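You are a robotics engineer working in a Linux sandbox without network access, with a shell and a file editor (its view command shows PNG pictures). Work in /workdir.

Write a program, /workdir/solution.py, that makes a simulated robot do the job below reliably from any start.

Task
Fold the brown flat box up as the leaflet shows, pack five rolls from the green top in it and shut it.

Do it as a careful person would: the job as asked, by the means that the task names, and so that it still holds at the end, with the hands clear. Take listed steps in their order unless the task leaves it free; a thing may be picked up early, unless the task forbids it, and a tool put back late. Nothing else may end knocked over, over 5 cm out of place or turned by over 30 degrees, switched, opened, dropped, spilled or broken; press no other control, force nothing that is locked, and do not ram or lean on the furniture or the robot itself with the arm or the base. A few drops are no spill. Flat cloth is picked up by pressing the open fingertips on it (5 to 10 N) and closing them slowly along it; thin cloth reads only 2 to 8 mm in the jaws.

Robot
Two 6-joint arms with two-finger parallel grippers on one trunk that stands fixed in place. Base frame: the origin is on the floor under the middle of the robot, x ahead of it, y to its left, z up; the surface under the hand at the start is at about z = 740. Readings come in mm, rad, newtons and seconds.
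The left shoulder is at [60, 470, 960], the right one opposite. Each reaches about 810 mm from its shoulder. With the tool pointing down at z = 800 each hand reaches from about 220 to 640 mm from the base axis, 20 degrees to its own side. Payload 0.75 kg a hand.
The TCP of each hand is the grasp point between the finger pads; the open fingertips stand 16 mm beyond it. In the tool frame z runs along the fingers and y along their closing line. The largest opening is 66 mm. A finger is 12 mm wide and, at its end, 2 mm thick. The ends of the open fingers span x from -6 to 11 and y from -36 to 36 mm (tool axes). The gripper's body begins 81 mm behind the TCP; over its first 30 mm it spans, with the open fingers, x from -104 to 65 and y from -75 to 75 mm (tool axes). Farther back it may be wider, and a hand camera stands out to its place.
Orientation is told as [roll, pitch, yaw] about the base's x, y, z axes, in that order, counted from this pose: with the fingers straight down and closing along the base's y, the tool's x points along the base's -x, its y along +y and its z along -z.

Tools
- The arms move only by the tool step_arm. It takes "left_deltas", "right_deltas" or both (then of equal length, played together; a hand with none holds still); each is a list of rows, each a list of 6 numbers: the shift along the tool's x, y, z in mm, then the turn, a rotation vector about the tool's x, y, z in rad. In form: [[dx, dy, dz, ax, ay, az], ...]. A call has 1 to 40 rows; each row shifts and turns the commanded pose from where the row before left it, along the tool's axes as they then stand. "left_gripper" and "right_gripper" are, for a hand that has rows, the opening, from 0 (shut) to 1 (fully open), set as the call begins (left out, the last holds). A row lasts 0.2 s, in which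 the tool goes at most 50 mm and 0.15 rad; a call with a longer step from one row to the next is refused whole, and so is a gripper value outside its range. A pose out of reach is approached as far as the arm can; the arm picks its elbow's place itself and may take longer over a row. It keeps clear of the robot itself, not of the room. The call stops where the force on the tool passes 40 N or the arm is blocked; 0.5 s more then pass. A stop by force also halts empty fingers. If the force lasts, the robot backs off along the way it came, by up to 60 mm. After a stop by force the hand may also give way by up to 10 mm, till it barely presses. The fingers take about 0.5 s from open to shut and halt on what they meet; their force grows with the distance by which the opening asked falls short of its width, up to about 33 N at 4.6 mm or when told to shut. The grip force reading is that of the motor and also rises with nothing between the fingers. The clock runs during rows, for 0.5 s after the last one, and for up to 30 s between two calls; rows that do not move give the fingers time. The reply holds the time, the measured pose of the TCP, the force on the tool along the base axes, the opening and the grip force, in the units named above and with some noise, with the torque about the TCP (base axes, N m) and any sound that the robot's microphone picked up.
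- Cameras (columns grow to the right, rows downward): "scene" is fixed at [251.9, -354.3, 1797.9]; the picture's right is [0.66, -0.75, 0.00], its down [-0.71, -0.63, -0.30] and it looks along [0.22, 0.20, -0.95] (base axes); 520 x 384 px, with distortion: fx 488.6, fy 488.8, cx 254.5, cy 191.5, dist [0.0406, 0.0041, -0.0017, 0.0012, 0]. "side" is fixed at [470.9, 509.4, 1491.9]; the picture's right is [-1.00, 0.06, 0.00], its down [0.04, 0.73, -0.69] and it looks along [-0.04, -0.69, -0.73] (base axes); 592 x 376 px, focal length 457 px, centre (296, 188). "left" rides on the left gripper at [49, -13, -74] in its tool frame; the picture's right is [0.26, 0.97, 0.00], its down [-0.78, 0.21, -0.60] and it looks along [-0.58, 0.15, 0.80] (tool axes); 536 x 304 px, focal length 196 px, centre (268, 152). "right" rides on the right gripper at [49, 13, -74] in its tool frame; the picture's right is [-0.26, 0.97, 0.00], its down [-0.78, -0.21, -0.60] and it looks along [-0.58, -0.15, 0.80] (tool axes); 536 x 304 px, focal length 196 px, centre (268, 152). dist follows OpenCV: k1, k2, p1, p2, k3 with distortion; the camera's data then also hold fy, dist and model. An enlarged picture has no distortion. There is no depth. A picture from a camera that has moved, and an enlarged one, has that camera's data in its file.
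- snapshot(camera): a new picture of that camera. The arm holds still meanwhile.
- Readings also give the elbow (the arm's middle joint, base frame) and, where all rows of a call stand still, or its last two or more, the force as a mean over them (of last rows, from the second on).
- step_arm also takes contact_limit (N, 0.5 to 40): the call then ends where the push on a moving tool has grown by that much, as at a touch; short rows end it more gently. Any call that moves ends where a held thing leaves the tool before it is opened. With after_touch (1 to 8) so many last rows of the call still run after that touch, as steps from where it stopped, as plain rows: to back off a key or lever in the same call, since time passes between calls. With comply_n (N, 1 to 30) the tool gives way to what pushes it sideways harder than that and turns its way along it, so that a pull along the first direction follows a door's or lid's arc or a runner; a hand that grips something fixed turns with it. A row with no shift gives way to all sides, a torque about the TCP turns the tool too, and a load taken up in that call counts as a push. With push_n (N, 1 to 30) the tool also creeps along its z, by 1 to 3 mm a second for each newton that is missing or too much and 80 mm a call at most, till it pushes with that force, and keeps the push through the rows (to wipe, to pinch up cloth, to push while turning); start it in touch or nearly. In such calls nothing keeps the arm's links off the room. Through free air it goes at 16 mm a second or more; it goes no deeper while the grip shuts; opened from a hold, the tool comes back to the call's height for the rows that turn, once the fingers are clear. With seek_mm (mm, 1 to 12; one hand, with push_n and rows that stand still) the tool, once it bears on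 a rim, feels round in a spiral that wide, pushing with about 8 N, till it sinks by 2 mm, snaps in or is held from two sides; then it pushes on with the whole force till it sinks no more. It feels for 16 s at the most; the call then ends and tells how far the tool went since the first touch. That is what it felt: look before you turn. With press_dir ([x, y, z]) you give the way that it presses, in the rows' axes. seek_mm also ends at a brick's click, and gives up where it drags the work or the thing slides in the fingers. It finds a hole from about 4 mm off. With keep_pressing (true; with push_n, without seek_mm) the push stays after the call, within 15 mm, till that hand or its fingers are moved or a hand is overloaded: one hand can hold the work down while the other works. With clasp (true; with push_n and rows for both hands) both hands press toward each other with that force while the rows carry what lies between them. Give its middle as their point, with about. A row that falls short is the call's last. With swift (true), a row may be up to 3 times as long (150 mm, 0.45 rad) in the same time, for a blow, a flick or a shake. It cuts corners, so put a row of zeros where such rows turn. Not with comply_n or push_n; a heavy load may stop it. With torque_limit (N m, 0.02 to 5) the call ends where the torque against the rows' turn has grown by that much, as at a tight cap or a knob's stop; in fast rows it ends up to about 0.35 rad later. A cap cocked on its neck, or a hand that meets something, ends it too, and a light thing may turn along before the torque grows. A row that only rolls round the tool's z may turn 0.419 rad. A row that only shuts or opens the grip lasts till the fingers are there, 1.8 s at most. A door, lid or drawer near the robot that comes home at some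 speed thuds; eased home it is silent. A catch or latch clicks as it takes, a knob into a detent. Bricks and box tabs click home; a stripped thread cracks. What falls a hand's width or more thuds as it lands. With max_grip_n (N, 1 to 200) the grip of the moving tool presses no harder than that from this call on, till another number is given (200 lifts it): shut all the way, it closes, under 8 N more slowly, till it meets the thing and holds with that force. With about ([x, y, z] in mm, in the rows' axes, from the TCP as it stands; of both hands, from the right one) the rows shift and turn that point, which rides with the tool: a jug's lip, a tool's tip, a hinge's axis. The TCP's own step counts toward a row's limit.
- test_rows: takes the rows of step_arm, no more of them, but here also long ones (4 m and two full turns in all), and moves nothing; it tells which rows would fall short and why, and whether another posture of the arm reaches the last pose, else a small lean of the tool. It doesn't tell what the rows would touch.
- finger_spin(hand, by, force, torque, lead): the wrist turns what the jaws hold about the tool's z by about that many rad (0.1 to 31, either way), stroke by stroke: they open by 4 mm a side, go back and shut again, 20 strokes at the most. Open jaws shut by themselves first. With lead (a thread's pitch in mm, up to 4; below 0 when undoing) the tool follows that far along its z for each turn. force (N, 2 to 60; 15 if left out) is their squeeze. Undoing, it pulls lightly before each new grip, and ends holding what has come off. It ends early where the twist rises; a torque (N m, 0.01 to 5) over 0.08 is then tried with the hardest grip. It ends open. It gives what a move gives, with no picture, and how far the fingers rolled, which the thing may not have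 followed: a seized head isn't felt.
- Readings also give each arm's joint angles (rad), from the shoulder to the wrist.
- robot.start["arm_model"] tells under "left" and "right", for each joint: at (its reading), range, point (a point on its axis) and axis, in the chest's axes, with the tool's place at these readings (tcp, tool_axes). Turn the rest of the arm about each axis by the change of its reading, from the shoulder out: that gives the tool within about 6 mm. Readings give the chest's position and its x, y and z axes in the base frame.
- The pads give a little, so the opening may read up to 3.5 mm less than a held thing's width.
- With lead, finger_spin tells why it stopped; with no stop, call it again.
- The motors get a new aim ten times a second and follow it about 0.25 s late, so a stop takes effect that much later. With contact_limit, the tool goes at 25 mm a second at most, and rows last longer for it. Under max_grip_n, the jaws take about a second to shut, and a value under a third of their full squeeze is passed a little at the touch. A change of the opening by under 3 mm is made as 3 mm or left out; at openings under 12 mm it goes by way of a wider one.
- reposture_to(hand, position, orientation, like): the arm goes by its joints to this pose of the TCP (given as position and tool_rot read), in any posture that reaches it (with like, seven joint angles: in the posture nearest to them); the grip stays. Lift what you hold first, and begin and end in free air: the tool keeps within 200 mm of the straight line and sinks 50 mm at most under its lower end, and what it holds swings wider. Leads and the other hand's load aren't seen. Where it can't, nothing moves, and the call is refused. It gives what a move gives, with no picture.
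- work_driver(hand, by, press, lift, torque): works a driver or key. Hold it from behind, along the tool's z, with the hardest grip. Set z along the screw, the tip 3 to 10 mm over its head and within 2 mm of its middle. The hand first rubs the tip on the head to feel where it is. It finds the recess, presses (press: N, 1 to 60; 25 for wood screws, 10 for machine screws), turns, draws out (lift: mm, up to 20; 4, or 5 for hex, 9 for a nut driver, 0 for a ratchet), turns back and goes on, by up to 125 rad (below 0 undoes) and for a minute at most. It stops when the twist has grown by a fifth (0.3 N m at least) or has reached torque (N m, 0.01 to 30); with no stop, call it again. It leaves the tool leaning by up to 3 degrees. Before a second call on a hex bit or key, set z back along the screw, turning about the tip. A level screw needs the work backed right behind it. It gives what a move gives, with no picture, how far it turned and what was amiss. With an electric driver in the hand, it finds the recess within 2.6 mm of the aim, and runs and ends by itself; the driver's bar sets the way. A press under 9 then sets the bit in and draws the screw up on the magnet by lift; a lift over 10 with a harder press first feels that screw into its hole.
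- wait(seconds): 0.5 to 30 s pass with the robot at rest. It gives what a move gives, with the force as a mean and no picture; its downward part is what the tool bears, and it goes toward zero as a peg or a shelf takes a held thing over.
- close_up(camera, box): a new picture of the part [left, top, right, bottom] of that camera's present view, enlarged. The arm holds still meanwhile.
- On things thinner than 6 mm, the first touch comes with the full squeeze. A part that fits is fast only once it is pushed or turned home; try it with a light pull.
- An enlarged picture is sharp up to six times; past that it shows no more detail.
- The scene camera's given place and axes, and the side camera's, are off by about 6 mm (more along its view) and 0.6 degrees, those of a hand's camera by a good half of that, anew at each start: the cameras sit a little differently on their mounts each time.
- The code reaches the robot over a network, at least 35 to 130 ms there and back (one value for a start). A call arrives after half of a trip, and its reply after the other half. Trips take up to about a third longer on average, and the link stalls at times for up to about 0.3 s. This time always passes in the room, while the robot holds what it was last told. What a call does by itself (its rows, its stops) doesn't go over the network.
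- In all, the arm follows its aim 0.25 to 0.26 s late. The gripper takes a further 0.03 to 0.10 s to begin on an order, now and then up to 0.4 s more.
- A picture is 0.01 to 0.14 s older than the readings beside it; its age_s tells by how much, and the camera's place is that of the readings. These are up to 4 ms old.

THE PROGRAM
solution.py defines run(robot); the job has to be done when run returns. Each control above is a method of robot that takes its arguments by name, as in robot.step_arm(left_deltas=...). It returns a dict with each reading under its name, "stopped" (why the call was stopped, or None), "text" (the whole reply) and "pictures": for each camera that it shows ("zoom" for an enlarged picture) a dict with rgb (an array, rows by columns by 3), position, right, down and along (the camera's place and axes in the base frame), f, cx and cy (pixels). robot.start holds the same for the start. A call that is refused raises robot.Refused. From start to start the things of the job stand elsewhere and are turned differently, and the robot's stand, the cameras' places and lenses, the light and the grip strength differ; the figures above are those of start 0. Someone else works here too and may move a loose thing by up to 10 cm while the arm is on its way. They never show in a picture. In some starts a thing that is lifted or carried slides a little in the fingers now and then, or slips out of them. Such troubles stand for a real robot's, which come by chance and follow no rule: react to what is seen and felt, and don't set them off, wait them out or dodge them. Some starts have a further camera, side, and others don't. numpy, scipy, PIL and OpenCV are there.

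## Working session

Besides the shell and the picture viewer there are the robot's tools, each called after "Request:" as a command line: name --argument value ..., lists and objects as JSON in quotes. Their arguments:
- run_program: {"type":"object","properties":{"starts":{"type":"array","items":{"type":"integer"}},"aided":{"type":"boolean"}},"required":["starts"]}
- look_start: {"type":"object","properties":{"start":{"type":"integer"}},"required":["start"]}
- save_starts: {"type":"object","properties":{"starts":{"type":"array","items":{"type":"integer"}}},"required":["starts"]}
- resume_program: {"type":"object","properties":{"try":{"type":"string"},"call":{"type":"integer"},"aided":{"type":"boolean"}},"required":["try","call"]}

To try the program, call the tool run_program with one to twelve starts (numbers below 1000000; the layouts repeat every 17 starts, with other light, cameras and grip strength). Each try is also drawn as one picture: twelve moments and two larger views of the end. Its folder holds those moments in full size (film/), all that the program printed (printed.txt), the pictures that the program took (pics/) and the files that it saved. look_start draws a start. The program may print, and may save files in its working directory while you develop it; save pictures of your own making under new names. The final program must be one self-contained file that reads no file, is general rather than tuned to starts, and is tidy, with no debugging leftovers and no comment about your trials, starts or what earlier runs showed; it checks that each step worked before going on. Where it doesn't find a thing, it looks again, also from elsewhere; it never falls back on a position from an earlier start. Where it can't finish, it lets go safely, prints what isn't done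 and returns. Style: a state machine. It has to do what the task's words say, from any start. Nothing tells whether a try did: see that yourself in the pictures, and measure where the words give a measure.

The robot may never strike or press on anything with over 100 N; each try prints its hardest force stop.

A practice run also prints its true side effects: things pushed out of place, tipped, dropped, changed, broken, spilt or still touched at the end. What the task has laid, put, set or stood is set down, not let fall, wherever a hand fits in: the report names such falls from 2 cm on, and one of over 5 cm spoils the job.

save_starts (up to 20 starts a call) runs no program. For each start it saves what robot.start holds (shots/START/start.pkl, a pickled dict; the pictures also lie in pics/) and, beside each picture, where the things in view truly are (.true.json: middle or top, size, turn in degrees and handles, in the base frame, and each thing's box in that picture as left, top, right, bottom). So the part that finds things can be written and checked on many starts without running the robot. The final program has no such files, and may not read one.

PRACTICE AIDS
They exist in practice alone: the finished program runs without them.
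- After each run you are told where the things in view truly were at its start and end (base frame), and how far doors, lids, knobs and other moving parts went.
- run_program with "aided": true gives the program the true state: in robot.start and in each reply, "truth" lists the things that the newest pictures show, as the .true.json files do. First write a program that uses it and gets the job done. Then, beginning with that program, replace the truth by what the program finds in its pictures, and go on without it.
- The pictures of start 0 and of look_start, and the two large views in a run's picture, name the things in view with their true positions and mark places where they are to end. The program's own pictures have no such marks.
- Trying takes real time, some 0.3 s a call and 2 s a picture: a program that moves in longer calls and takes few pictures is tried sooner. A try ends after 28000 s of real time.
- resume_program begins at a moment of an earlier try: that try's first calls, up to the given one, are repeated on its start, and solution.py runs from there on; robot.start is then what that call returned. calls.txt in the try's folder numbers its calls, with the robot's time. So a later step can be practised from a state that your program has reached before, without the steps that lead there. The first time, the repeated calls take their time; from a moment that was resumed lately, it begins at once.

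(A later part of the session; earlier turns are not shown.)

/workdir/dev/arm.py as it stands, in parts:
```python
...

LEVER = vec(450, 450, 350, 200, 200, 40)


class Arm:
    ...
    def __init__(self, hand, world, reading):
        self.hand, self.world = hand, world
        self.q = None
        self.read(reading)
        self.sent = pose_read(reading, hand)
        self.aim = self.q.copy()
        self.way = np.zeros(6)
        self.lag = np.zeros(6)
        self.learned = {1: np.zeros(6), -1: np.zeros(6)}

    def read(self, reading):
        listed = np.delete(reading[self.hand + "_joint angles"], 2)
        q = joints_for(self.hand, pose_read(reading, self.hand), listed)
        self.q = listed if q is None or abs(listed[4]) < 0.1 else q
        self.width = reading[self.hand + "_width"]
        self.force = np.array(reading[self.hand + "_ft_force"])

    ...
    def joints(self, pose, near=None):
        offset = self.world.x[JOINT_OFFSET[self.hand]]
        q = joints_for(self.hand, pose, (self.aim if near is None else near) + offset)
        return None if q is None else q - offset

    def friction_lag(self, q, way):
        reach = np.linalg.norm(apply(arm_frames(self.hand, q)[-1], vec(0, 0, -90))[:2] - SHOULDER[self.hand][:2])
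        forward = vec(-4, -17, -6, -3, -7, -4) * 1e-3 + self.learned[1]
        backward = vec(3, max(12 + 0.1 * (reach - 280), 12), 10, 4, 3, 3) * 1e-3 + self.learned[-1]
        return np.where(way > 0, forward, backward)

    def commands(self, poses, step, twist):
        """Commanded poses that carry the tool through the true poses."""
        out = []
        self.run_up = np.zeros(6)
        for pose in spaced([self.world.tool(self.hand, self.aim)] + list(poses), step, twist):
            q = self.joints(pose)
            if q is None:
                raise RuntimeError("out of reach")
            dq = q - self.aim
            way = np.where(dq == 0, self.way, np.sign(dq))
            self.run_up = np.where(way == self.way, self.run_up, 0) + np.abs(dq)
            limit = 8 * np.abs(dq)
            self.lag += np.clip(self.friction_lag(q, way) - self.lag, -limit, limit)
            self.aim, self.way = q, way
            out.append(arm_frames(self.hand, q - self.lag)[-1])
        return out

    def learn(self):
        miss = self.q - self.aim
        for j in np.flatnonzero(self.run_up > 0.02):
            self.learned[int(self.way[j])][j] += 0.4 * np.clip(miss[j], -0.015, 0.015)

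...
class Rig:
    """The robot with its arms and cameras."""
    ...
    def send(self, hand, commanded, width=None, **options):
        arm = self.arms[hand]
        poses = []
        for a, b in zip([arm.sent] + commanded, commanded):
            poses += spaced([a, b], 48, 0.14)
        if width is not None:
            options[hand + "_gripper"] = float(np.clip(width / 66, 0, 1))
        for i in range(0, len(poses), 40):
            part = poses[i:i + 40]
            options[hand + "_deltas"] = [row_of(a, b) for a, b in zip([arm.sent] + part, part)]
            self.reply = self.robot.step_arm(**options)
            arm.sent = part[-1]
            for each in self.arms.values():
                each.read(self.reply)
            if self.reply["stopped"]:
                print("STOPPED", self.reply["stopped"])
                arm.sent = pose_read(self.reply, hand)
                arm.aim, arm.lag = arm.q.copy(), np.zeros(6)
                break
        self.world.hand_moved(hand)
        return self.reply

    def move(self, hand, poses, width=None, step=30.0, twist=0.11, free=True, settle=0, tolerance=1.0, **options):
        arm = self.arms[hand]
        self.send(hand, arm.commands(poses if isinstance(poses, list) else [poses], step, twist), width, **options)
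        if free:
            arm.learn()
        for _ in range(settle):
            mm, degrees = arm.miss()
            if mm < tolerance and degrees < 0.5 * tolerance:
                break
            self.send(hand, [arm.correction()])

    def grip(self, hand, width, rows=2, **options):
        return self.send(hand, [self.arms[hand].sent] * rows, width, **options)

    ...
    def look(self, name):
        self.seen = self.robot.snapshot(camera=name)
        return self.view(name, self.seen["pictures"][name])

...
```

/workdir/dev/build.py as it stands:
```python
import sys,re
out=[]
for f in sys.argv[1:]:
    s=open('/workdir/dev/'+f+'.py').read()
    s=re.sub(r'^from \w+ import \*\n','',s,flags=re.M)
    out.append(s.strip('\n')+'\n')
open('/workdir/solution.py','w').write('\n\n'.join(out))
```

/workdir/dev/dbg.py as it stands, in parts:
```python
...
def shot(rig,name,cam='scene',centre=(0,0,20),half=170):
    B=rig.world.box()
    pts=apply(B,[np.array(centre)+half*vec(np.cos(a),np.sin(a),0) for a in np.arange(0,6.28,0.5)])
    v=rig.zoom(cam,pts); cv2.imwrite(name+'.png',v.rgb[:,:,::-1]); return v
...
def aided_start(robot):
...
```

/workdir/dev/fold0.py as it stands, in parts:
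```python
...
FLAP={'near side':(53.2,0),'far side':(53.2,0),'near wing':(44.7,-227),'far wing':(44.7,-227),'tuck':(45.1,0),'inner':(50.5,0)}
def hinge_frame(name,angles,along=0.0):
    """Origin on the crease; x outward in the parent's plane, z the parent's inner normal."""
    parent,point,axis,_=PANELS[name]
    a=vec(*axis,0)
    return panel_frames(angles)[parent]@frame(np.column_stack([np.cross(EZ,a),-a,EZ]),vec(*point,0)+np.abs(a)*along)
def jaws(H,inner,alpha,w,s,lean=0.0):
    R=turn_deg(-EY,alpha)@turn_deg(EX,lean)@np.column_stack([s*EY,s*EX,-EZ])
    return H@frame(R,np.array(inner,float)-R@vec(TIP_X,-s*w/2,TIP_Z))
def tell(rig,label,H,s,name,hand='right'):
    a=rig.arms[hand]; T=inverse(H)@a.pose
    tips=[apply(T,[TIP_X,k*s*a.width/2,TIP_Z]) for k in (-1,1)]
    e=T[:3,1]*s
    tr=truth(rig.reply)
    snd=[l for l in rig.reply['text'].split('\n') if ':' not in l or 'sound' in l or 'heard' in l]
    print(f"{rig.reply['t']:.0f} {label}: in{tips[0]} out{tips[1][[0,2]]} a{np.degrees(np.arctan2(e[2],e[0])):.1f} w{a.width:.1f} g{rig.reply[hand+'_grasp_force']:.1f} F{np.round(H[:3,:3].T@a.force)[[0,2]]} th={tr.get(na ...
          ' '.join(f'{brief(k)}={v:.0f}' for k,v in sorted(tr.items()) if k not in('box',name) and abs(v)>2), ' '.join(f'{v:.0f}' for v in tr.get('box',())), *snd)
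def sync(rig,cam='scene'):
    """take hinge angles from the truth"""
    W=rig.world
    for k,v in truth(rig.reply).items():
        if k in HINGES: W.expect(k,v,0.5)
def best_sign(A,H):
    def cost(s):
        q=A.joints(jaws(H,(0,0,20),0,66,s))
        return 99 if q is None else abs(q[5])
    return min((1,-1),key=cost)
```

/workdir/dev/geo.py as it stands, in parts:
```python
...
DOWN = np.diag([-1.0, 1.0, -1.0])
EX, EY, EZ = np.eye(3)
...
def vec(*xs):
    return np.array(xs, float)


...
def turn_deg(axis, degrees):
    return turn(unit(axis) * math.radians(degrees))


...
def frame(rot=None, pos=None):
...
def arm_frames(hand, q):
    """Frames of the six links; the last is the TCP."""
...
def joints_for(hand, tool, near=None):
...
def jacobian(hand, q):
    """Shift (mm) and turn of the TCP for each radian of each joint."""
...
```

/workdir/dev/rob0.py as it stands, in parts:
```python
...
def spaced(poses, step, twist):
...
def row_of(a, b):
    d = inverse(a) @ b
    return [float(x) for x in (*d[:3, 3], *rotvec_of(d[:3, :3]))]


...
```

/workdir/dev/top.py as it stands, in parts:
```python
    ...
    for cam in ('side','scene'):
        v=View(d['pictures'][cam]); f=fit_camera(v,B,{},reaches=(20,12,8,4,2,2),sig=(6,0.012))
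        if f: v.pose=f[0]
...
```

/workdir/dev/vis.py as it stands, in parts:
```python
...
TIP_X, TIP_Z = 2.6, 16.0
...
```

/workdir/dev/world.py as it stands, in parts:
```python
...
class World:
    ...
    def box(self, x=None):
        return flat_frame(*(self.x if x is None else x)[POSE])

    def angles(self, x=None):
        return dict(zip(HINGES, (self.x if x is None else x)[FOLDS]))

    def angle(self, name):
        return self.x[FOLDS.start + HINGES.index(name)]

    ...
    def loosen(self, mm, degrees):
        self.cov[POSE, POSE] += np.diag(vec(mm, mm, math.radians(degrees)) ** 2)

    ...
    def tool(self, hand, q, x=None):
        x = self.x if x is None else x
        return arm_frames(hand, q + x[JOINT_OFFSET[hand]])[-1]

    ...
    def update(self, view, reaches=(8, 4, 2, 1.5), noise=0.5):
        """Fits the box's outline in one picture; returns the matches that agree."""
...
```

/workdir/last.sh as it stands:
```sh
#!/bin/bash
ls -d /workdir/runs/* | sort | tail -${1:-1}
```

View /workdir/runs/008_start8/film.png

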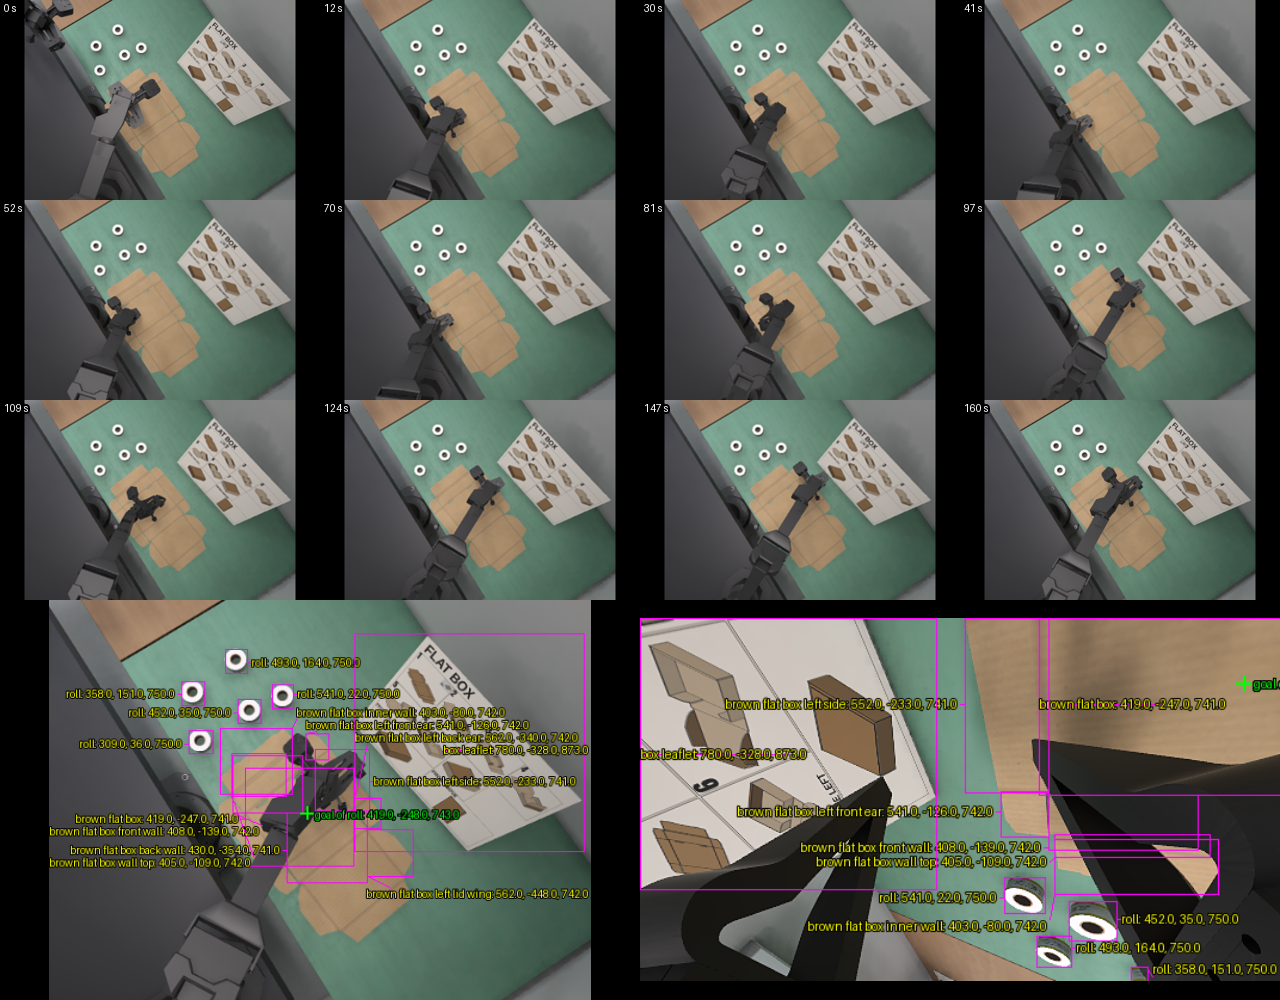

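```bash
cd /workdir/dev; cat > e5.py <<'EOF'
from fold0 import *
def run(robot):
    rig=Rig(robot); A=rig.arms['right']
    rig.move('right',frame(turn_deg(EZ,90)@DOWN,[300,-260,850]))
    print(rig.reply['text'])
    def test(P):
        via=P.copy(); via[2,3]=850
        return robot.test_rows(right_deltas=[row_of(A.sent,via),row_of(via,P)])
    r=test(frame(turn_deg(EZ,90)@DOWN,[250,-260,745])); print({k:v for k,v in r.items() if k!='pictures'})
    r=test(frame(turn_deg(EZ,90)@DOWN,[350,-260,745])); print(r['text'])
    for y in (-100,-260,-400,-550,-700):
        for x in (220,240,260,280,300):
            print(x,y,test(frame(turn_deg(EZ,90)@DOWN,[x,y,745]))['text'][:230].replace('\n',' | '))
    rig.move('right',frame(turn_deg(EZ,90)@DOWN,[250,-260,760]))
    print(rig.reply['text'], rig.reply['stopped'], rig.reply.keys())
EOF
python3 build.py geo vis rob0 world arm dbg fold0 e5
```

```text
(no output)
```

Request:
run_program --starts '[8]'

```text
start 8: the program ran to its end; ended at 6 s after 29 calls; force stops 0; side effects: none; picture: runs/009_start8/film.png
truly, at the start (base frame, mm): brown flat box middle [388.0, -252.0, 741.0], turned -178.0 degrees; roll middle [541.0, 22.0, 750.0], turned 78.0 degrees; brown flat box inside top [388.0, -254.0, 743.0], turned -178.0 degrees; roll middle [358.0, 151.0, 750.0], turned -65.0 degrees; roll middle [452.0, 35.0, 750.0], turned -12.0 degrees; roll middle [493.0, 164.0, 750.0], turned 92.0 degrees; roll middle [309.0, 36.0, 750.0], turned -82.0 degrees; brown flat box front wall middle [384.0, -144.0, 741.0], turned to -0.0 degrees (shut 90.0, open 0.0); brown flat box right side middle [255.0, -257.0, 741.0], turned to 0.0 degrees (shut 90.0, open 0.0); brown flat box wall top middle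 [383.0, -114.0, 741.0], turned to -0.0 degrees (shut 90.0, open 0.0); brown flat box right front ear middle [251.0, -149.0, 741.0], turned to -0.0 degrees (shut 90.0, open 0.0); brown flat box back wall middle [392.0, -360.0, 741.0], turned to -0.0 degrees (shut 90.0, open 0.0); brown flat box inner wall middle [382.0, -85.0, 741.0], turned to -0.0 degrees (shut 90.0, open 0.0); brown flat box right back ear middle [259.0, -364.0, 741.0], turned to 0.0 degrees (shut 90.0, open 0.0); brown flat box left side middle [521.0, -247.0, 741.0], turned to 0.0 degrees (shut 90.0, open 0.0); brown flat box left front ear middle [517.0, -140.0, 741.0], turned to -0.0 degrees (shut 90.0, open 0.0)
truly, at the end (base frame, mm): brown flat box middle [388.0, -252.0, 741.0], turned -178.0 degrees; roll middle [541.0, 22.0, 750.0], turned 78.0 degrees; brown flat box inside top [388.0, -254.0, 743.0], turned -178.0 degrees; roll middle [358.0, 151.0, 750.0], turned -65.0 degrees; roll middle [452.0, 35.0, 750.0], turned -12.0 degrees; roll middle [493.0, 164.0, 750.0], turned 92.0 degrees; roll middle [309.0, 36.0, 750.0], turned -82.0 degrees; brown flat box right side middle [255.0, -257.0, 741.0], turned to 0.0 degrees (shut 90.0, open 0.0); brown flat box right back ear middle [259.0, -364.0, 741.0], turned to 0.0 degrees (shut 90.0, open 0.0); brown flat box right front ear middle [251.0, -149.0, 741.0], turned to -0.0 degrees (shut 90.0, open 0.0); brown flat box back wall middle [392.0, -360.0, 741.0], turned to -0.0 degrees (shut 90.0, open 0.0); brown flat box front wall middle [384.0, -144.0, 741.0], turned to -0.0 degrees (shut 90.0, open 0.0); brown flat box wall top middle [383.0, -114.0, 741.0], turned to -0.0 degrees (shut 90.0, open 0.0); brown flat box right lid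 wing middle [273.0, -471.0, 741.0], turned to 0.0 degrees (shut 90.0, open 0.0); brown flat box inner wall middle [382.0, -85.0, 741.0], turned to -0.0 degrees (shut 90.0, open 0.0); brown flat box lid middle [395.0, -463.0, 741.0], turned to 0.0 degrees (shut 90.0, open 0.0)
truly, parts that move: brown flat box front wall turns from 90 (shut) to 0 (open) degrees: -0 at the start, -0 to -0 on the way, -0 at the end; brown flat box right side turns from 90 (shut) to 0 (open) degrees: 0 at the start, 0 to 0 on the way, 0 at the end; brown flat box wall top turns from 90 (shut) to 0 (open) degrees: -0 at the start, -0 to -0 on the way, -0 at the end; brown flat box right front ear turns from 90 (shut) to 0 (open) degrees: -0 at the start, -0 to -0 on the way, -0 at the end; brown flat box back wall turns from 90 (shut) to 0 (open) degrees: -0 at the start, -0 to -0 on the way, -0 at the end; brown flat box inner wall turns from 90 (shut) to 0 (open) degrees: -0 at the start, -0 to -0 on the way, -0 at the end; brown flat box right back ear turns from 90 (shut) to 0 (open) degrees: 0 at the start, 0 to 0 on the way, 0 at the end; brown flat box left side turns from 90 (shut) to 0 (open) degrees: 0 at the start, 0 to 0 on the way, 0 at the end
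e; it does with the tool turned by [0.0, 0.524, 0.0] rad about the base a
240 -400 right hand would fall short: row 2 (row 2: the arm would meet the robot's body; short by 17.0 mm and 0.0 rad; no clear posture reaches the last pose from here; it does with the tool turned by [-0.192, 0.192, 0.0] rad about the bas
260 -400 every row is in reach
280 -400 every row is in reach
300 -400 every row is in reach
220 -550 right hand would fall short: row 2 (row 2: the arm would meet the robot's body; short by 85.0 mm and 0.0 rad; no clear posture reaches the last pose from here; it does with the tool turned by [0.0, 0.524, 0.0] rad about the base a
240 -550 right hand would fall short: row 2 (row 2: the arm would meet the robot's body; short by 21.0 mm and 0.0 rad; no clear posture reaches the last pose from here; it does with the tool turned by [-0.192, 0.192, 0.0] rad about the bas
260 -550 every row is in reach
280 -550 every row is in reach
300 -550 every row is in reach
220 -700 every row is in reach
240 -700 every row is in reach
260 -700 every row is in reach
280 -700 every row is in reach
300 -700 every row is in reach
t: 6.4
left_position: [268.8, 109.9, 1062.3]
left_tool_rot: [0.01, 0.007, 0.0]
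left_ft_force: [-0.1, 1.2, -0.7]
left_ft_torque: [-0.09, -0.07, -0.03]
left_width: 66.0
left_grasp_force: 0.0
left_joint angles: [1.045, 0.206, 0.0, 1.297, 0.0, 1.653, 1.045]
left_elbow: [119.9, 367.2, 1242.2]
right_position: [252.2, -260.0, 764.0]
right_tool_rot: [-0.002, 0.003, 1.569]
right_ft_force: [1.4, 1.1, 5.0]
right_ft_torque: [-0.19, 0.21, -0.03]
right_width: 66.0
right_grasp_force: 0.0
right_joint angles: [0.831, 0.298, 0.0, 2.358, -0.007, 0.487, -0.731]
right_elbow: [158.1, -363.0, 1228.9]
right hand out of reach, approached as far as the arm can: row 4 (row 4: the arm would meet the robot's body; short by 5.0 mm and 0.0 rad)
right joints allow a turn about the tool's z of: [3.665, 0.0]
chest position: [0.1, 0.1, 960.0]
chest axes: [[1.0, 0.0, 0.0], [0.0, 1.0, 0.0], [0.0, 0.0, 1.0]] None dict_keys(['stopped', 'text', 't', 'left_position', 'left_tool_rot', 'left_ft_force', 'left_ft_torque', 'left_width', 'left_grasp_force', 'left_joint angles', 'left_elbow', 'right_position', 'right_tool_rot', 'right_ft_force', 'right_ft_torque', 'right_width', 'right_grasp_force', 'right_joint angles', 'right_elbow', 'right hand out of reach, approached as far as the arm can', "right joints allow a turn about the tool's z of", 'chest position', 'chest axes', 'pictures'])
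```

```bash
cd /workdir; grep -E "^[0-9]+ -[0-9]+ " $(./last.sh)/printed.txt | cut -c1-140; sed -n 18,26p $(./last.sh)/printed.txt | cut -c1-600
```

```text
220 -100 right hand would fall short: row 2 (row 2: the arm would meet the robot's body; short by 77.0 mm and 0.0 rad; no clear posture reac
240 -100 right hand would fall short: row 2 (row 2: the arm would meet the robot's body; short by 15.0 mm and 0.0 rad; no clear posture reac
260 -100 every row is in reach
280 -100 every row is in reach
300 -100 every row is in reach
220 -260 right hand would fall short: row 2 (row 2: the arm would meet the robot's body; short by 80.0 mm and 0.0 rad; no clear posture reac
240 -260 right hand would fall short: row 2 (row 2: the arm would meet the robot's body; short by 16.0 mm and 0.0 rad; no clear posture reac
260 -260 every row is in reach
280 -260 every row is in reach
300 -260 every row is in reach
220 -400 right hand would fall short: row 2 (row 2: the arm would meet the robot's body; short by 89.0 mm and 0.0 rad; no clear posture reac
240 -400 right hand would fall short: row 2 (row 2: the arm would meet the robot's body; short by 17.0 mm and 0.0 rad; no clear posture reac
260 -400 every row is in reach
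280 -400 every row is in reach
300 -400 every row is in reach
220 -550 right hand would fall short: row 2 (row 2: the arm would meet the robot's body; short by 85.0 mm and 0.0 rad; no clear posture reac
240 -550 right hand would fall short: row 2 (row 2: the arm would meet the robot's body; short by 21.0 mm and 0.0 rad; no clear posture reac
260 -550 every row is in reach
280 -550 every row is in reach
300 -550 every row is in reach
220 -700 every row is in reach
240 -700 every row is in reach
260 -700 every row is in reach
280 -700 every row is in reach
300 -700 every row is in reach
right joints allow a turn about the tool's z of: [3.84, -2.094]
chest position: [0.1, 0.1, 960.0]
chest axes: [[1.0, 0.0, 0.0], [0.0, 1.0, 0.0], [0.0, 0.0, 1.0]]
{'stopped': None, 'text': "right hand would fall short: row 2 (row 2: the arm would meet the robot's body; short by 13.0 mm and 0.0 rad; no clear posture reaches the last pose from here; it does with the tool turned by [-0.192, 0.192, 0.0] rad about the base axes)", 'right hand would fall short': "row 2 (row 2: the arm would meet the robot's body; short by 13.0 mm and 0.0 rad; no clear posture reaches the last pose from here; it does with the tool turned by [-0.192, 0.192, 0.0] rad about the base axes)"}
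every row is in reach
220 -100 right hand would fall short: row 2 (row 2: the arm would meet the robot's body; short by 77.0 mm and 0.0 rad; no clear posture reaches the last pose from here; it does with the tool turned by [-0.367, 0.367, 0.0] rad about the bas
240 -100 right hand would fall short: row 2 (row 2: the arm would meet the robot's body; short by 15.0 mm and 0.0 rad; no clear posture reaches the last pose from here; it does with the tool turned by [-0.192, 0.192, 0.0] rad about the bas
260 -100 every row is in reach
280 -100 every row is in reach
```

```bash
cd /workdir/dev; python3 - <<'EOF'
s=open('arm.py').read()
s=s.replace('''            if self.reply["stopped"]:
''','''            short = [f"{k}: {v}" for k, v in self.reply.items() if "out of reach" in k]
            if short:
                raise RuntimeError(short[0])
            if self.reply["stopped"]:
''')
open('arm.py','w').write(s)
EOF
python3 build.py geo vis rob0 world arm dbg fold0 e4; echo "print('.'*2500)" >/dev/null
```

```text
(no output)
```

Request:
run_program --starts '[2]' --aided true

```text
start 2: the program ran to its end; ended at 207 s after 168 calls; force stops 0; side effects: none; picture: runs/010_start2/film.png
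truly, at the start (base frame, mm): brown flat box middle [435.0, -249.0, 741.0], turned 179.0 degrees; roll middle [347.0, 76.0, 750.0], turned -33.0 degrees; brown flat box inside top [435.0, -250.0, 743.0], turned 179.0 degrees; roll middle [310.0, -24.0, 750.0], turned -65.0 degrees; roll middle [440.0, -20.0, 750.0], turned 10.0 degrees; roll middle [447.0, 82.0, 750.0], turned 29.0 degrees; roll middle [556.0, 22.0, 750.0], turned 82.0 degrees; brown flat box right side middle [302.0, -246.0, 741.0], turned to 0.0 degrees (shut 90.0, open 0.0); brown flat box front wall middle [437.0, -140.0, 741.0], turned to -0.0 degrees (shut 90.0, open 0.0); brown flat box back wall middle [433.0, -357.0, 741.0], turned to -0.0 degrees (shut 90.0, open 0.0); brown flat box right front ear middle [304.0, -139.0, 741.0], turned to -0.0 degrees (shut 90.0, open 0.0); brown flat box wall top middle [438.0, -111.0, 741.0], turned to -0.0 degrees (shut 90.0, open 0.0); brown flat box right back ear middle [300.0, -354.0, 741.0], turned to 0.0 degrees (shut 90.0, open 0.0); brown flat box inner wall middle [438.0, -81.0, 741.0], turned to -0.0 degrees (shut 90.0, open 0.0); brown flat box left side middle [568.0, -251.0, 741.0], turned to 0.0 degrees (shut 90.0, open 0.0); brown flat box left front ear middle [570.0, -144.0, 741.0], turned to -0.0 degrees (shut 90.0, open 0.0)
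truly, at the end (base frame, mm): brown flat box middle [429.0, -247.0, 742.0], turned -177.0 degrees; roll middle [347.0, 76.0, 750.0], turned -33.0 degrees; brown flat box inside top [429.0, -249.0, 743.0], turned -177.0 degrees; roll middle [310.0, -24.0, 750.0], turned -65.0 degrees; roll middle [442.0, -15.0, 750.0], turned 11.0 degrees; roll middle [447.0, 82.0, 750.0], turned 29.0 degrees; roll middle [556.0, 22.0, 750.0], turned 82.0 degrees; brown flat box left side middle [562.0, -240.0, 742.0], turned to 0.0 degrees (shut 90.0, open 0.0); brown flat box left back ear middle [568.0, -347.0, 742.0], turned to 0.6 degrees (shut 90.0, open 0.0); brown flat box left front ear middle [556.0, -132.0, 742.0], turned to 0.4 degrees (shut 90.0, open 0.0); brown flat box back wall middle [435.0, -355.0, 742.0], turned to -0.0 degrees (shut 90.0, open 0.0); box leaflet middle [791.0, -272.0, 873.0], turned -90.0 degrees; brown flat box front wall middle [423.0, -139.0, 741.0], turned to 0.0 degrees (shut 90.0, open 0.0); brown flat box wall top middle [422.0, -109.0, 742.0], turned to 0.0 degrees (shut 90.0, open 0.0); brown flat box left lid wing middle [563.0, -455.0, 742.0], turned to 0.6 degrees (shut 90.0, open 0.0); brown flat box inner wall middle [420.0, -80.0, 742.0], turned to 0.0 degrees (shut 90.0, open 0.0)
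truly, parts that move: brown flat box right side turns from 90 (shut) to 0 (open) degrees: 0 at the start, 0 to 137.3 on the way, 71.7 at the end; brown flat box front wall turns from 90 (shut) to 0 (open) degrees: -0 at the start, -0.1 to 0.5 on the way, 0 at the end; brown flat box back wall turns from 90 (shut) to 0 (open) degrees: -0 at the start, -0.2 to 0.6 on the way, -0 at the end; brown flat box right front ear turns from 90 (shut) to 0 (open) degrees: -0 at the start, -2.2 to -0 on the way, -1.1 at the end; brown flat box wall top turns from 90 (shut) to 0 (open) degrees: -0 at the start, -0 to -0 on the way, 0 at the end; brown flat box right back ear turns from 90 (shut) to 0 (open) degrees: 0 at the start, -2.2 to 0.1 on the way, -1.1 at the end; brown flat box inner wall turns from 90 (shut) to 0 (open) degrees: -0 at the start, -0 to -0 on the way, 0 at the end; brown flat box left side turns from 90 (shut) to 0 (open) degrees: 0 at the start, 0 to 0.8 on the way, 0 at the end
 a-0.7 w57.8 g0.0 F[22. -2.] th=0.1  462 -239 741 -1 0
174 grip: in[7.5 3.3 0.4] out[47.8 -0.3] a-1.0 w40.3 g0.1 F[ 6. -2.] th=0.1  450 -240 742 1 0
175 t5: in[ 0.   2.6 -0.8] out[39.7  3.4] a6.0 w39.9 g0.0 F[19. -2.] th=0.0  443 -242 741 1 0
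176 t10: in[-1.3  2.5 -0.7] out[37.9  6.9] a10.9 w39.9 g0.1 F[17. -2.] th=-0.0  442 -242 741 1 0
177 t15: in[-1.3  2.4 -0.4] out[37.1 10.6] a16.0 w39.9 g0.0 F[15. -1.] th=0.0  442 -242 741 1 0
178 t20: in[-1.8  2.7  0. ] out[35.5 14.2] a20.8 w39.9 g0.0 F[14. -2.] th=-0.0  442 -242 741 1 0
179 t25: in[-2.5  2.8  0.3] out[33.1 17.5] a25.8 w39.5 g0.0 F[13. -2.] th=0.0  441 -242 741 1 0
180 t30: in[-3.2  3.2  0.6] out[30.8 20.8] a30.6 w39.5 g0.1 F[12. -3.] th=0.0  441 -242 741 2 0
181 t35: in[-4.1  3.3  1. ] out[28. 24.] a35.6 w39.5 g0.0 F[11. -3.] th=-0.0  440 -242 741 2 0
182 t40: in[-6.2  3.4  1.2] out[23.9 26.8] a40.5 w39.5 g0.1 F[10. -4.] th=0.0  439 -243 742 2 0
183 t45: in[-7.3  3.2  0.5] out[20.4 28.7] a45.6 w39.5 g0.1 F[3. 6.] th=0.0 NS=72 438 -243 741 2 0
186 up: in[-6.9  1.4 72.8] out[53.7 98.3] a22.9 w65.7 g0.1 F[-14.   2.] th=0.0  435 -245 742 2 0
LEVER far side 4 10 10 0.1 -1
190 hover: in[-3.9 -0.   6.8] out[61.7  4.5] a-2.0 w65.7 g0.1 F[ 1. -4.] th=0.0  435 -245 742 2 0
192 down: in[-3.5  0.4 -1.7] out[62.5 -3.8] a-1.9 w66.1 g0.7 F[-21.  10.] th=-0.0  436 -244 741 2 0
193 near: in[ 0.6  1.6 -1.3] out[58.4 -2.4] a-1.1 w57.8 g0.1 F[24. -1.] th=-0.0  439 -243 741 2 0
195 grip: in[ 7.1  2.7 -1.2] out[48.9 -2.1] a-1.2 w41.8 g0.0 F[ 5. -3.] th=-0.0  445 -242 742 2 0
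196 t5: in[ 1.4  2.2 -0.8] out[39.7  3. ] a5.7 w38.4 g0.0 F[19. -2.] th=0.0  439 -243 741 2 0
197 t10: in[-1.8  1.8 -0.4] out[35.9  6.7] a10.7 w38.4 g0.1 F[17. -1.] th=-0.0  436 -244 742 3 0
198 t15: in[-2.1  1.8 -0.1] out[34.9 10.2] a15.7 w38.4 g0.1 F[15. -1.] th=0.0  436 -244 741 3 0
199 t20: in[-2.4  2.  -0.2] out[33.6 13.4] a20.6 w38.4 g0.1 F[14. -2.] th=-0.0  436 -244 741 3 0
200 t25: in[-2.8  2.1  0.3] out[31.8 16.9] a25.7 w38.4 g0.1 F[14. -1.] th=-0.0  436 -244 741 3 0
201 t30: in[-4.3  2.4  0.6] out[28.8 20.1] a30.5 w38.4 g0.0 F[12. -2.] th=-0.0  435 -245 741 3 0
202 t35: in[-4.6  2.7  1.1] out[26.3 23.1] a35.5 w38.0 g0.1 F[12. -2.] th=-0.0  434 -245 741 3 0
203 t40: in[-6.9  2.7  0.8] out[22.3 25.7] a40.4 w38.4 g0.0 F[11. -3.] th=-0.0  433 -245 741 3 0
204 t45: in[-8.1  2.3  0.5] out[18.5 27.6] a45.5 w38.0 g0.1 F[3. 8.] th=-0.0  432 -246 741 3 0
207 up: in[-8.8 -0.9 72.8] out[52.3 98.2] a22.6 w66.1 g0.2 F[-12.   1.] th=0.0  429 -247 742 3 0
```

```bash
cd /workdir; sed -n 1,95p $(./last.sh)/printed.txt | cut -c1-150
```

```text
scene 308
right 222
171 [-0.1  1.2 -1.1 -0.7  2.2 -1.1] [ 434.2 -249.4   -0. ] (np.float64(2.3628450803074066), 0.5012768186910664)
93 [-0.2  1.1 -1.2 -0.7  2.3 -1.1] [ 434.  -249.4   -0. ] (np.float64(1.3675495673690867), 0.6178527997896609)
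110 [-0.1  0.9 -0.9 -0.7  2.1 -0.7] [ 433.6 -249.4   -0. ] (np.float64(1.2716883640560113), 0.39859004102842527)
LEVER near side 4 10 7 0.1 1
20 hover: in[-5.  -0.2  8. ] out[61.   5.8] a-2.0 w66.1 g0.2 F[-0. -7.] th=0.0  435 -249 741 -1 0
21 down: in[-6.1 -1.1 -0.5] out[60.  -3.4] a-2.5 w66.1 g0.4 F[11. 30.] th=0.0  436 -249 741 -1 0
22 near: in[-6.  -3.3 -0.7] out[52.1 -3.1] a-2.4 w58.1 g1.1 F[15. 28.] th=0.3  436 -247 741 -1 0
28 grip: in[-7.1 -3.9 -0.5] out[50.9 -2.8] a-2.4 w58.1 g6.9 F[ 9. 22.] th=0.4  437 -246 741 -1 0
29 t5: in[-7.3 -3.4 -0.6] out[50.4  3.5] a4.1 w57.8 g6.1 F[13. 22.] th=7.6  437 -246 741 -1 0
30 t10: in[-7.5 -3.2 -0.7] out[49.5  8.7] a9.3 w57.8 g4.8 F[13. 19.] th=13.4  437 -246 741 -1 0
31 t15: in[-7.6 -3.  -0.5] out[47.9 14. ] a14.6 w57.4 g4.7 F[13. 19.] th=19.3  437 -246 741 -1 0
32 t20: in[-7.4 -2.7 -0.3] out[45.9 18.6] a19.6 w56.6 g5.2 F[12. 18.] th=24.8  437 -246 741 -1 0
34 t25: in[-7.4 -2.8 -0.7] out[43.6 22.9] a24.9 w56.2 g6.4 F[13. 19.] th=30.7  437 -246 741 -1 0
35 t30: in[-7.5 -2.6 -0.8] out[40.9 27. ] a29.9 w55.9 g4.5 F[14. 20.] th=36.2  437 -246 741 -1 0
36 t35: in[-7.3 -2.4 -0.5] out[37.8 31.2] a35.1 w55.1 g4.5 F[14. 18.] th=41.8  437 -246 741 -1 0
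38 t40: in[-7.2 -2.7 -0.4] out[34.2 34.7] a40.3 w54.3 g5.0 F[14. 17.] th=47.3  438 -246 741 -1 0
40 t45: in[-6.4 -2.9 -0.3] out[30. 37.] a45.6 w52.1 g3.7 F[13. 17.] th=50.5  439 -246 741 -1 0
42 up: in[-9.2 -1.  70.4] out[51.5 95.6] a22.6 w65.7 g0.0 F[-10.  -3.] th=22.5  442 -246 741 -2 0
LEVER near side 4 10 7 0.1 1
49 hover: in[-3.6 -0.4  6.8] out[62.1  4.7] a-1.9 w65.7 g0.2 F[-8. -8.] th=22.5  442 -246 741 -2 0
50 down: in[-5.6 -2.1 -0.2] out[60.  -3.1] a-2.5 w65.7 g0.1 F[ 9. 36.] th=22.5  444 -245 741 -2 0
52 near: in[-4.1 -4.1 -0.4] out[48.6 -2.7] a-2.5 w52.8 g0.1 F[15. 23.] th=22.5  444 -243 741 -2 0
57 grip: in[-5.5 -4.7 -0.6] out[44.2 -2.9] a-2.7 w49.8 g8.9 F[11. 22.] th=22.5  445 -243 741 -2 0
58 t5: in[-5.5 -4.5 -0.4] out[43.4  3.3] a4.3 w49.0 g7.6 F[13. 22.] th=30.2  445 -243 741 -2 0
59 t10: in[-5.6 -4.2 -0.4] out[42.4  7.4] a9.3 w48.6 g5.9 F[14. 21.] th=35.8  445 -243 741 -2 0
60 t15: in[-5.9 -4.  -0.5] out[40.8 11.6] a14.6 w48.3 g4.4 F[13. 20.] th=41.6  445 -243 741 -2 0
62 t20: in[-5.8 -4.  -0.5] out[38.9 15.5] a19.7 w47.5 g8.0 F[12. 19.] th=47.2  445 -243 741 -2 0
63 t25: in[-5.6 -3.7 -0.5] out[37.2 19.3] a24.9 w47.1 g6.3 F[13. 19.] th=52.9  445 -243 741 -2 0
64 t30: in[-6.1 -3.5 -0.7] out[34.3 22.8] a30.2 w46.7 g4.7 F[14. 19.] th=58.6  445 -243 741 -2 0
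65 t35: in[-5.4 -3.6 -0.5] out[31.6 26. ] a35.6 w45.6 g6.6 F[15. 20.] th=64.0  445 -243 741 -2 0
66 t40: in[-5.3 -3.4 -0.4] out[28.6 28.9] a40.8 w44.8 g5.1 F[16. 21.] th=69.5  445 -243 741 -2 0
68 t45: in[-5.6 -3.7 -0.1] out[24.5 30.9] a45.8 w43.3 g6.8 F[17. 18.] th=73.1  448 -242 741 -2 0
70 up: in[-9.7 -0.8 70.3] out[51.4 95.6] a22.5 w66.1 g0.1 F[-11.  -3.] th=36.2  452 -244 742 -2 0
77 straddle: in[-5.1  0.7 33.8] out[36.1  5.2] a-34.8 w50.2 g0.1 F[-3. -9.] th=36.2  452 -244 742 -2 0
78 grip: in[13.7 -1.3 23.2] out[15.3 22.1] a-35.0 w1.9 g32.6 F[-3. -5.] th=53.1  457 -244 741 -2 0
81 over: in[-6.  -0.5 28.6] out[-4.1 28.6] a-0.9 w1.9 g32.8 F[6. 9.] th=87.2  459 -243 741 -2 0
84 back: in[12.6 -1.8 23.5] out[14.1 22.4] a-35.5 w1.9 g33.0 F[-2.  8.] th=53.6  459 -246 741 -3 0
86 open: in[-7.7 -1.9 38. ] out[33.2  8.5] a-35.8 w50.5 g0.1 F[-2. -0.] th=42.1  459 -246 741 -2 0
86 up: in[27.5  1.9 80.3] out[68.6 51. ] a-35.4 w50.5 g0.0 F[-4. -7.] th=42.1  459 -246 741 -2 0
94 straddle: in[-6.8 -0.8 36. ] out[34.2  6.9] a-35.4 w50.2 g0.1 F[-7. -8.] th=42.1  459 -246 741 -2 0
95 grip: in[13.2 -0.5 22.1] out[14.8 21. ] a-35.4 w1.9 g33.3 F[-4. -2.] th=53.7  463 -246 742 -3 0
98 over: in[-10.6  -1.2  25.1] out[-8.8 25.7] a19.6 w1.9 g33.3 F[9. 4.] th=108.3  460 -243 742 -2 0
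100 back: in[ 4.9 -1.6 26.8] out[ 6.7 26.3] a-15.0 w1.9 g32.7 F[-7. -4.] th=74.6  461 -245 742 -3 0
101 open: in[-17.5  -1.5  32.7] out[30.8 19.2] a-15.6 w50.2 g0.1 F[-8. -5.] th=53.5  461 -245 741 -3 0
102 up: in[-0.7 -1.  85.6] out[47.8 72.5] a-15.1 w50.2 g0.0 F[-6. -5.] th=53.5  461 -245 741 -3 0
108 straddle: in[-5.5  0.5 34.8] out[35.8  6.1] a-34.8 w50.2 g0.0 F[-5. -8.] th=53.5  461 -245 741 -3 0
110 grip: in[15.   0.5 21. ] out[16.6 20. ] a-34.6 w1.9 g33.1 F[-3. -2.] th=54.6  462 -245 742 -3 0
115 over: in[-17.   -2.1  19.4] out[-15.5  20.6] a39.9 w1.9 g32.7 F[13.  4.] th=128.5  461 -240 743 -3 1
117 back: in[-3.7 -1.4 26.1] out[-1.8 26.2] a4.9 w1.9 g32.9 F[-10.  -5.] th=94.0  462 -242 742 -3 0
118 open: in[-27.3  -1.5  24.1] out[22.3 28.1] a4.6 w49.8 g0.0 F[-8. -6.] th=65.0  462 -242 742 -3 0
119 up: in[-32.7  -0.5  81.4] out[16.9 85.4] a4.7 w49.8 g0.1 F[ 2. -8.] th=64.7  463 -242 742 -3 0
124 straddle: in[-12.5  -0.4  33.4] out[32.7 12.3] a-25.1 w49.8 g0.0 F[-5. -7.] th=64.7  463 -242 742 -3 0
125 grip: in[10.7  0.3 22.7] out[12.4 21.9] a-24.7 w1.9 g33.1 F[-5. -1.] th=64.9  463 -242 742 -3 0
130 over: in[-19.4  -1.8  15.7] out[-18.2  17.2] a50.1 w1.9 g33.0 F[15.  5.] th=137.3 NBE=-2 NFE=-2 464 -238 743 -3 1
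133 back: in[-8.2  0.  24.5] out[-6.3 24.9] a14.9 w1.9 g33.1 F[-11.  -6.] th=103.8  464 -240 742 -3 0
134 open: in[-30.7  -0.1  18.8] out[17.9 31.3] a14.5 w50.2 g0.1 F[-11.  -5.] th=73.6  464 -240 742 -3 0
135 up: in[-45.9   0.9  74.4] out[ 2.6 87.1] a14.7 w50.2 g0.1 F[ 2. -7.] th=72.3  467 -240 742 -3 0
LEVER far side 4 10 10 0.1 -1
144 hover: in[-2.6  0.8  8.3] out[63.5  6.5] a-1.6 w66.1 g0.0 F[-2.  3.] th=0.8  467 -240 742 -3 0
146 down: in[ 0.7  3.  -1.8] out[66.8 -3.1] a-1.2 w66.1 g0.1 F[-15.   8.] th=0.8  470 -238 741 -3 0
147 near: in[ 1.5  3.6 -1.6] out[59.3 -2.2] a-0.7 w57.8 g0.0 F[27. -2.] th=0.8  471 -239 741 -2 0
149 grip: in[9.3 3.9 1.5] out[49.6  0.9] a-0.8 w40.3 g0.1 F[-3. -2.] th=0.0  465 -239 742 -2 0
150 t5: in[ 1.3  3.8 -0.8] out[41.   3.3] a5.9 w39.9 g0.0 F[20. -3.] th=0.0  459 -240 742 -1 0
151 t10: in[-0.5  3.6 -0.6] out[38.7  6.8] a10.8 w39.9 g0.0 F[18. -3.] th=0.0  458 -240 741 -1 0
152 t15: in[-1.8  3.6 -0.3] out[36.6 10.5] a15.7 w39.9 g0.0 F[16. -2.] th=0.0  457 -240 741 -1 0
153 t20: in[-2.2  3.7 -0.2] out[35.1 14. ] a20.8 w39.9 g0.1 F[14. -2.] th=0.0  457 -241 741 -1 0
154 t25: in[-2.3  3.7  0.2] out[33.7 17.5] a25.7 w39.9 g0.1 F[13. -3.] th=0.0  457 -241 741 -1 0
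155 t30: in[-2.8  3.8  0.3] out[31.6 20.6] a30.5 w39.9 g0.0 F[13. -4.] th=0.0  457 -241 741 -1 0
156 t35: in[-4.   4.3  0.8] out[28.4 24.1] a35.7 w39.9 g0.2 F[10. -3.] th=0.0  456 -241 741 -1 0
157 t40: in[-4.5  4.5  0.6] out[25.7 26.7] a40.8 w39.9 g0.0 F[10. -5.] th=0.0  456 -241 741 -1 0
158 t45: in[-5.4  4.2  0.7] out[22.5 29.2] a45.6 w39.9 g0.0 F[6. 3.] th=0.0  455 -242 741 -1 0
161 up: in[-8.9  2.  73.3] out[52. 99.] a22.9 w66.1 g0.1 F[-13.   1.] th=0.0  455 -242 742 -1 0
LEVER far side 4 10 10 0.1 -1
170 hover: in[-3.3  0.9  6.5] out[62.8  4.8] a-1.4 w66.1 g0.0 F[6. 4.] th=0.0  455 -242 742 -1 0
171 down: in[-0.5  2.2 -1.7] out[65.5 -3.2] a-1.3 w66.1 g0.1 F[-17.  11.] th=0.0  460 -240 741 -1 0
172 near: in[ 2.1  2.8 -1. ] out[59.9 -1.8] a-0.7 w57.8 g0.0 F[22. -2.] th=0.1  462 -239 741 -1 0
174 grip: in[7.5 3.3 0.4] out[47.8 -0.3] a-1.0 w40.3 g0.1 F[ 6. -2.] th=0.1  450 -240 742 1 0
175 t5: in[ 0.   2.6 -0.8] out[39.7  3.4] a6.0 w39.9 g0.0 F[19. -2.] th=0.0  443 -242 741 1 0
176 t10: in[-1.3  2.5 -0.7] out[37.9  6.9] a10.9 w39.9 g0.1 F[17. -2.] th=-0.0  442 -242 741 1 0
177 t15: in[-1.3  2.4 -0.4] out[37.1 10.6] a16.0 w39.9 g0.0 F[15. -1.] th=0.0  442 -242 741 1 0
178 t20: in[-1.8  2.7  0. ] out[35.5 14.2] a20.8 w39.9 g0.0 F[14. -2.] th=-0.0  442 -242 741 1 0
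179 t25: in[-2.5  2.8  0.3] out[33.1 17.5] a25.8 w39.5 g0.0 F[13. -2.] th=0.0  441 -242 741 1 0
180 t30: in[-3.2  3.2  0.6] out[30.8 20.8] a30.6 w39.5 g0.1 F[12. -3.] th=0.0  441 -242 741 2 0
181 t35: in[-4.1  3.3  1. ] out[28. 24.] a35.6 w39.5 g0.0 F[11. -3.] th=-0.0  440 -242 741 2 0
182 t40: in[-6.2  3.4  1.2] out[23.9 26.8] a40.5 w39.5 g0.1 F[10. -4.] th=0.0  439 -243 742 2 0
183 t45: in[-7.3  3.2  0.5] out[20.4 28.7] a45.6 w39.5 g0.1 F[3. 6.] th=0.0 NS=72 438 -243 741 2 0
186 up: in[-6.9  1.4 72.8] out[53.7 98.3] a22.9 w65.7 g0.1 F[-14.   2.] th=0.0  435 -245 742 2 0
LEVER far side 4 10 10 0.1 -1
190 hover: in[-3.9 -0.   6.8] out[61.7  4.5] a-2.0 w65.7 g0.1 F[ 1. -4.] th=0.0  435 -245 742 2 0
192 down: in[-3.5  0.4 -1.7] out[62.5 -3.8] a-1.9 w66.1 g0.7 F[-21.  10.] th=-0.0  436 -244 741 2 0
193 near: in[ 0.6  1.6 -1.3] out[58.4 -2.4] a-1.1 w57.8 g0.1 F[24. -1.] th=-0.0  439 -243 741 2 0
195 grip: in[ 7.1  2.7 -1.2] out[48.9 -2.1] a-1.2 w41.8 g0.0 F[ 5. -3.] th=-0.0  445 -242 742 2 0
196 t5: in[ 1.4  2.2 -0.8] out[39.7  3. ] a5.7 w38.4 g0.0 F[19. -2.] th=0.0  439 -243 741 2 0
```

```bash
cd /workdir/dev; python3 - <<'EOF'
s=open('arm.py').read()
s=s.replace('''LEVER = vec(450, 450, 350, 200, 200, 40)
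''','''LEVER = vec(450, 450, 350, 200, 200, 40)
STIFFNESS = vec(43, 265, 227, 10.4, 37, 10.4) * 1e3
''')
s=s.replace('''        self.lag = np.zeros(6)
        self.learned''','''        self.lag = np.zeros(6)
        self.press, self.lead = 0.0, np.zeros(6)
        self.learned''')
a=s.index('    def commands('); b=s.index('    def learn(')
s=s[:a]+'''    def commands(self, poses, step, twist, press=0.0, at=0.0):
        """Commanded poses that carry the tool through the true poses, at last pressing down with the point `at` of the closing line."""
        out = []
        self.run_up = np.zeros(6)
        poses = spaced([self.world.tool(self.hand, self.aim)] + list(poses), step, twist)
        for pose, push in zip(poses, np.linspace(self.press, press, len(poses) + 1)[1:]):
            q = self.joints(pose)
            if q is None:
                raise RuntimeError("out of reach")
            dq = q - self.aim
            way = np.where(np.abs(dq) < 1e-6, self.way, np.sign(dq))
            self.run_up = np.where(way == self.way, self.run_up, 0) + np.abs(dq)
            limit = 8 * np.abs(dq)
            self.lag += np.clip(self.friction_lag(q, way) - self.lag, -limit, limit)
            self.aim, self.way = q, way
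            force = -push * EZ
            wrench = np.concatenate([force, np.cross(pose[:3, :3] @ vec(TIP_X, at, TIP_Z), force)])
            self.lead = jacobian(self.hand, q).T @ wrench / STIFFNESS
            out.append(arm_frames(self.hand, q - self.lag + self.lead)[-1])
        self.press = press
        return out

'''+s[b:]
s=s.replace('''def move(self, hand, poses, width=None, step=30.0, twist=0.11, free=True, settle=0, tolerance=1.0, **options):''','''def move(self, hand, poses, width=None, step=30.0, twist=0.11, free=True, settle=0, tolerance=1.0, press=0.0, at=0.0,
             **options):''')
s=s.replace('''else [poses], step, twist), width, **options)
        if free:''','''else [poses], step, twist, press, at), width, **options)
        if free and not press:''')
s=s.replace("arm.aim, arm.lag = arm.q.copy(), np.zeros(6)","arm.aim, arm.lag, arm.press = arm.q.copy(), np.zeros(6), 0.0")
open('arm.py','w').write(s)
s=open('dbg.py').read()
s+='''
LOG=[]
_send=Rig.send
def send_logged(self,hand,commanded,width=None,**o):
    r=_send(self,hand,commanded,width,**o); a=self.arms[hand]
    LOG.append(dict(hand=hand,t=r['t'],cmd=joints_for(hand,a.sent,a.q),q=a.q.copy(),aim=a.aim.copy(),way=a.way.copy(),run=a.run_up.copy(),press=a.press,F=np.array(r[hand+'_ft_force']),T=np.array(r[hand+'_ft_torque'])))
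    return r
Rig.send=send_logged
def dump(): pickle.dump(LOG,open('log.pkl','wb'))
def quiet(): print('\\n'.join(['.'*200]*16))
'''
open('dbg.py','w').write(s)
EOF
cat > e4.py <<'EOF'
from fold0 import *
h='right'
def relook(rig):
    W=rig.world; v=rig.look('right'); sync(rig); W.loosen(5,1.5); return len(W.update(v,(12,8,4,2,1.5)))
def place(rig,name):
    return rig.world.box()@hinge_frame(name,rig.world.angles(),FLAP[name][1])
def land(rig,name,d,w,P,tilt):
    A=rig.arms[h]; H=place(rig,name); s=best_sign(A,H)
    rig.move(h,jaws(H,(-d,0,90),tilt,w,s),w,max_grip_n=200)
    top=max(30,FLAP[name][0]*np.sin(np.radians(rig.world.angle(name)))+12)
    rig.move(h,jaws(H,(-d,0,top),tilt,w,s),settle=1)
    relook(rig); H=place(rig,name)
    rig.move(h,jaws(H,(-d,0,8),tilt,w,s),step=12,settle=3,tolerance=0.8); tell(rig,'hover',H,s,name)
    rig.send(h,A.commands([jaws(H,(-d,0,0),tilt,w,s)],4,0.1)+A.commands([jaws(H,(-d,0,-0.5),tilt,w,s)],0.3,0.1,P,-s*w/4)); tell(rig,'down',H,s,name)
    return H,s
def lever(rig,name,d,P,N,amax=45,da=15):
    W=rig.world; A=rig.arms[h]
    L=FLAP[name][0]; th=W.angle(name)
    w=min(L*np.cos(np.radians(th))+d+3.5,66)
    print('LEVER',name,d,P,N)
    H,s=land(rig,name,d,w,P,-2.4 if th<4 else 0)
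    rig.grip(h,max(w-18,0),rows=1,max_grip_n=N); tell(rig,'grip',H,s,name)
    t=0
    if rig.reply['right_grasp_force']>2:
      for t in range(da,amax+1,da):
        w0=A.width
        rig.move(h,[jaws(H,(-d-0.05*t,0,-0.5),a,A.width,s) for a in (t-da+3,t)],twist=0.05,step=5,press=P,at=-s*A.width/2); tell(rig,f't{t}',H,s,name)
        if A.width<w0-7: break
    rig.move(h,jaws(H,(-d-0.05*t,0,12),t,A.width+4,s),A.width+4,step=10,free=False,max_grip_n=200)
    rig.move(h,jaws(H,(-d-0.05*t,0,70),t/2,66,s),66); tell(rig,'up',H,s,name); sync(rig)
def squeeze(rig,name,P,hold=0):
    W=rig.world; A=rig.arms[h]
    L=FLAP[name][0]; th=W.angle(name)
    d=min(64-L*np.cos(np.radians(th))-3,L+4)
    print('SQUEEZE',name,d,P)
    H,s=land(rig,name,d,66,P,2)
    def step(a,w):
        rig.move(h,jaws(H,(-d,0,-0.5),a,w,s),w,twist=0.1,step=5,press=P,at=-s*w/2); tell(rig,f'a{a} w{w:.0f}',H,s,name)
    w=66
    for a,w in ((12,60),(24,54),(34,min(d+14,48)),(44,min(d+8,42)),(45,min(d,34)),(45,min(d-8,26)),(45,min(d-14,18)),(45,min(d-18,12))):
        step(a,max(w,4))
    if hold: rig.reply=rig.robot.wait(seconds=hold); tell(rig,'held',H,s,name)
    rig.move(h,jaws(H,(-d,0,10),45,A.width,s),step=5,free=False)
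    rig.move(h,jaws(H,(-d-20,0,40),45,66,s),66); tell(rig,'open',H,s,name)
    rig.move(h,jaws(H,(-d-20,0,90),20,66,s),66); tell(rig,'up',H,s,name); sync(rig)
def run(robot):
  try:
    rig=aided_start(robot); W=rig.world
    for name,prm in (('near side',(6,12,8)),('far side',(6,12,8))):
        for k in range(3):
            lever(rig,name,*prm)
            if W.angle(name)>30: break
        if W.angle(name)>30:
            squeeze(rig,name,12); squeeze(rig,name,12); squeeze(rig,name,12,30)
        shot(rig,name.replace(' ','_'))
  finally:
    dump(); quiet()
EOF
python3 build.py geo vis rob0 world arm dbg fold0 e4
```

```text
(no output)
```

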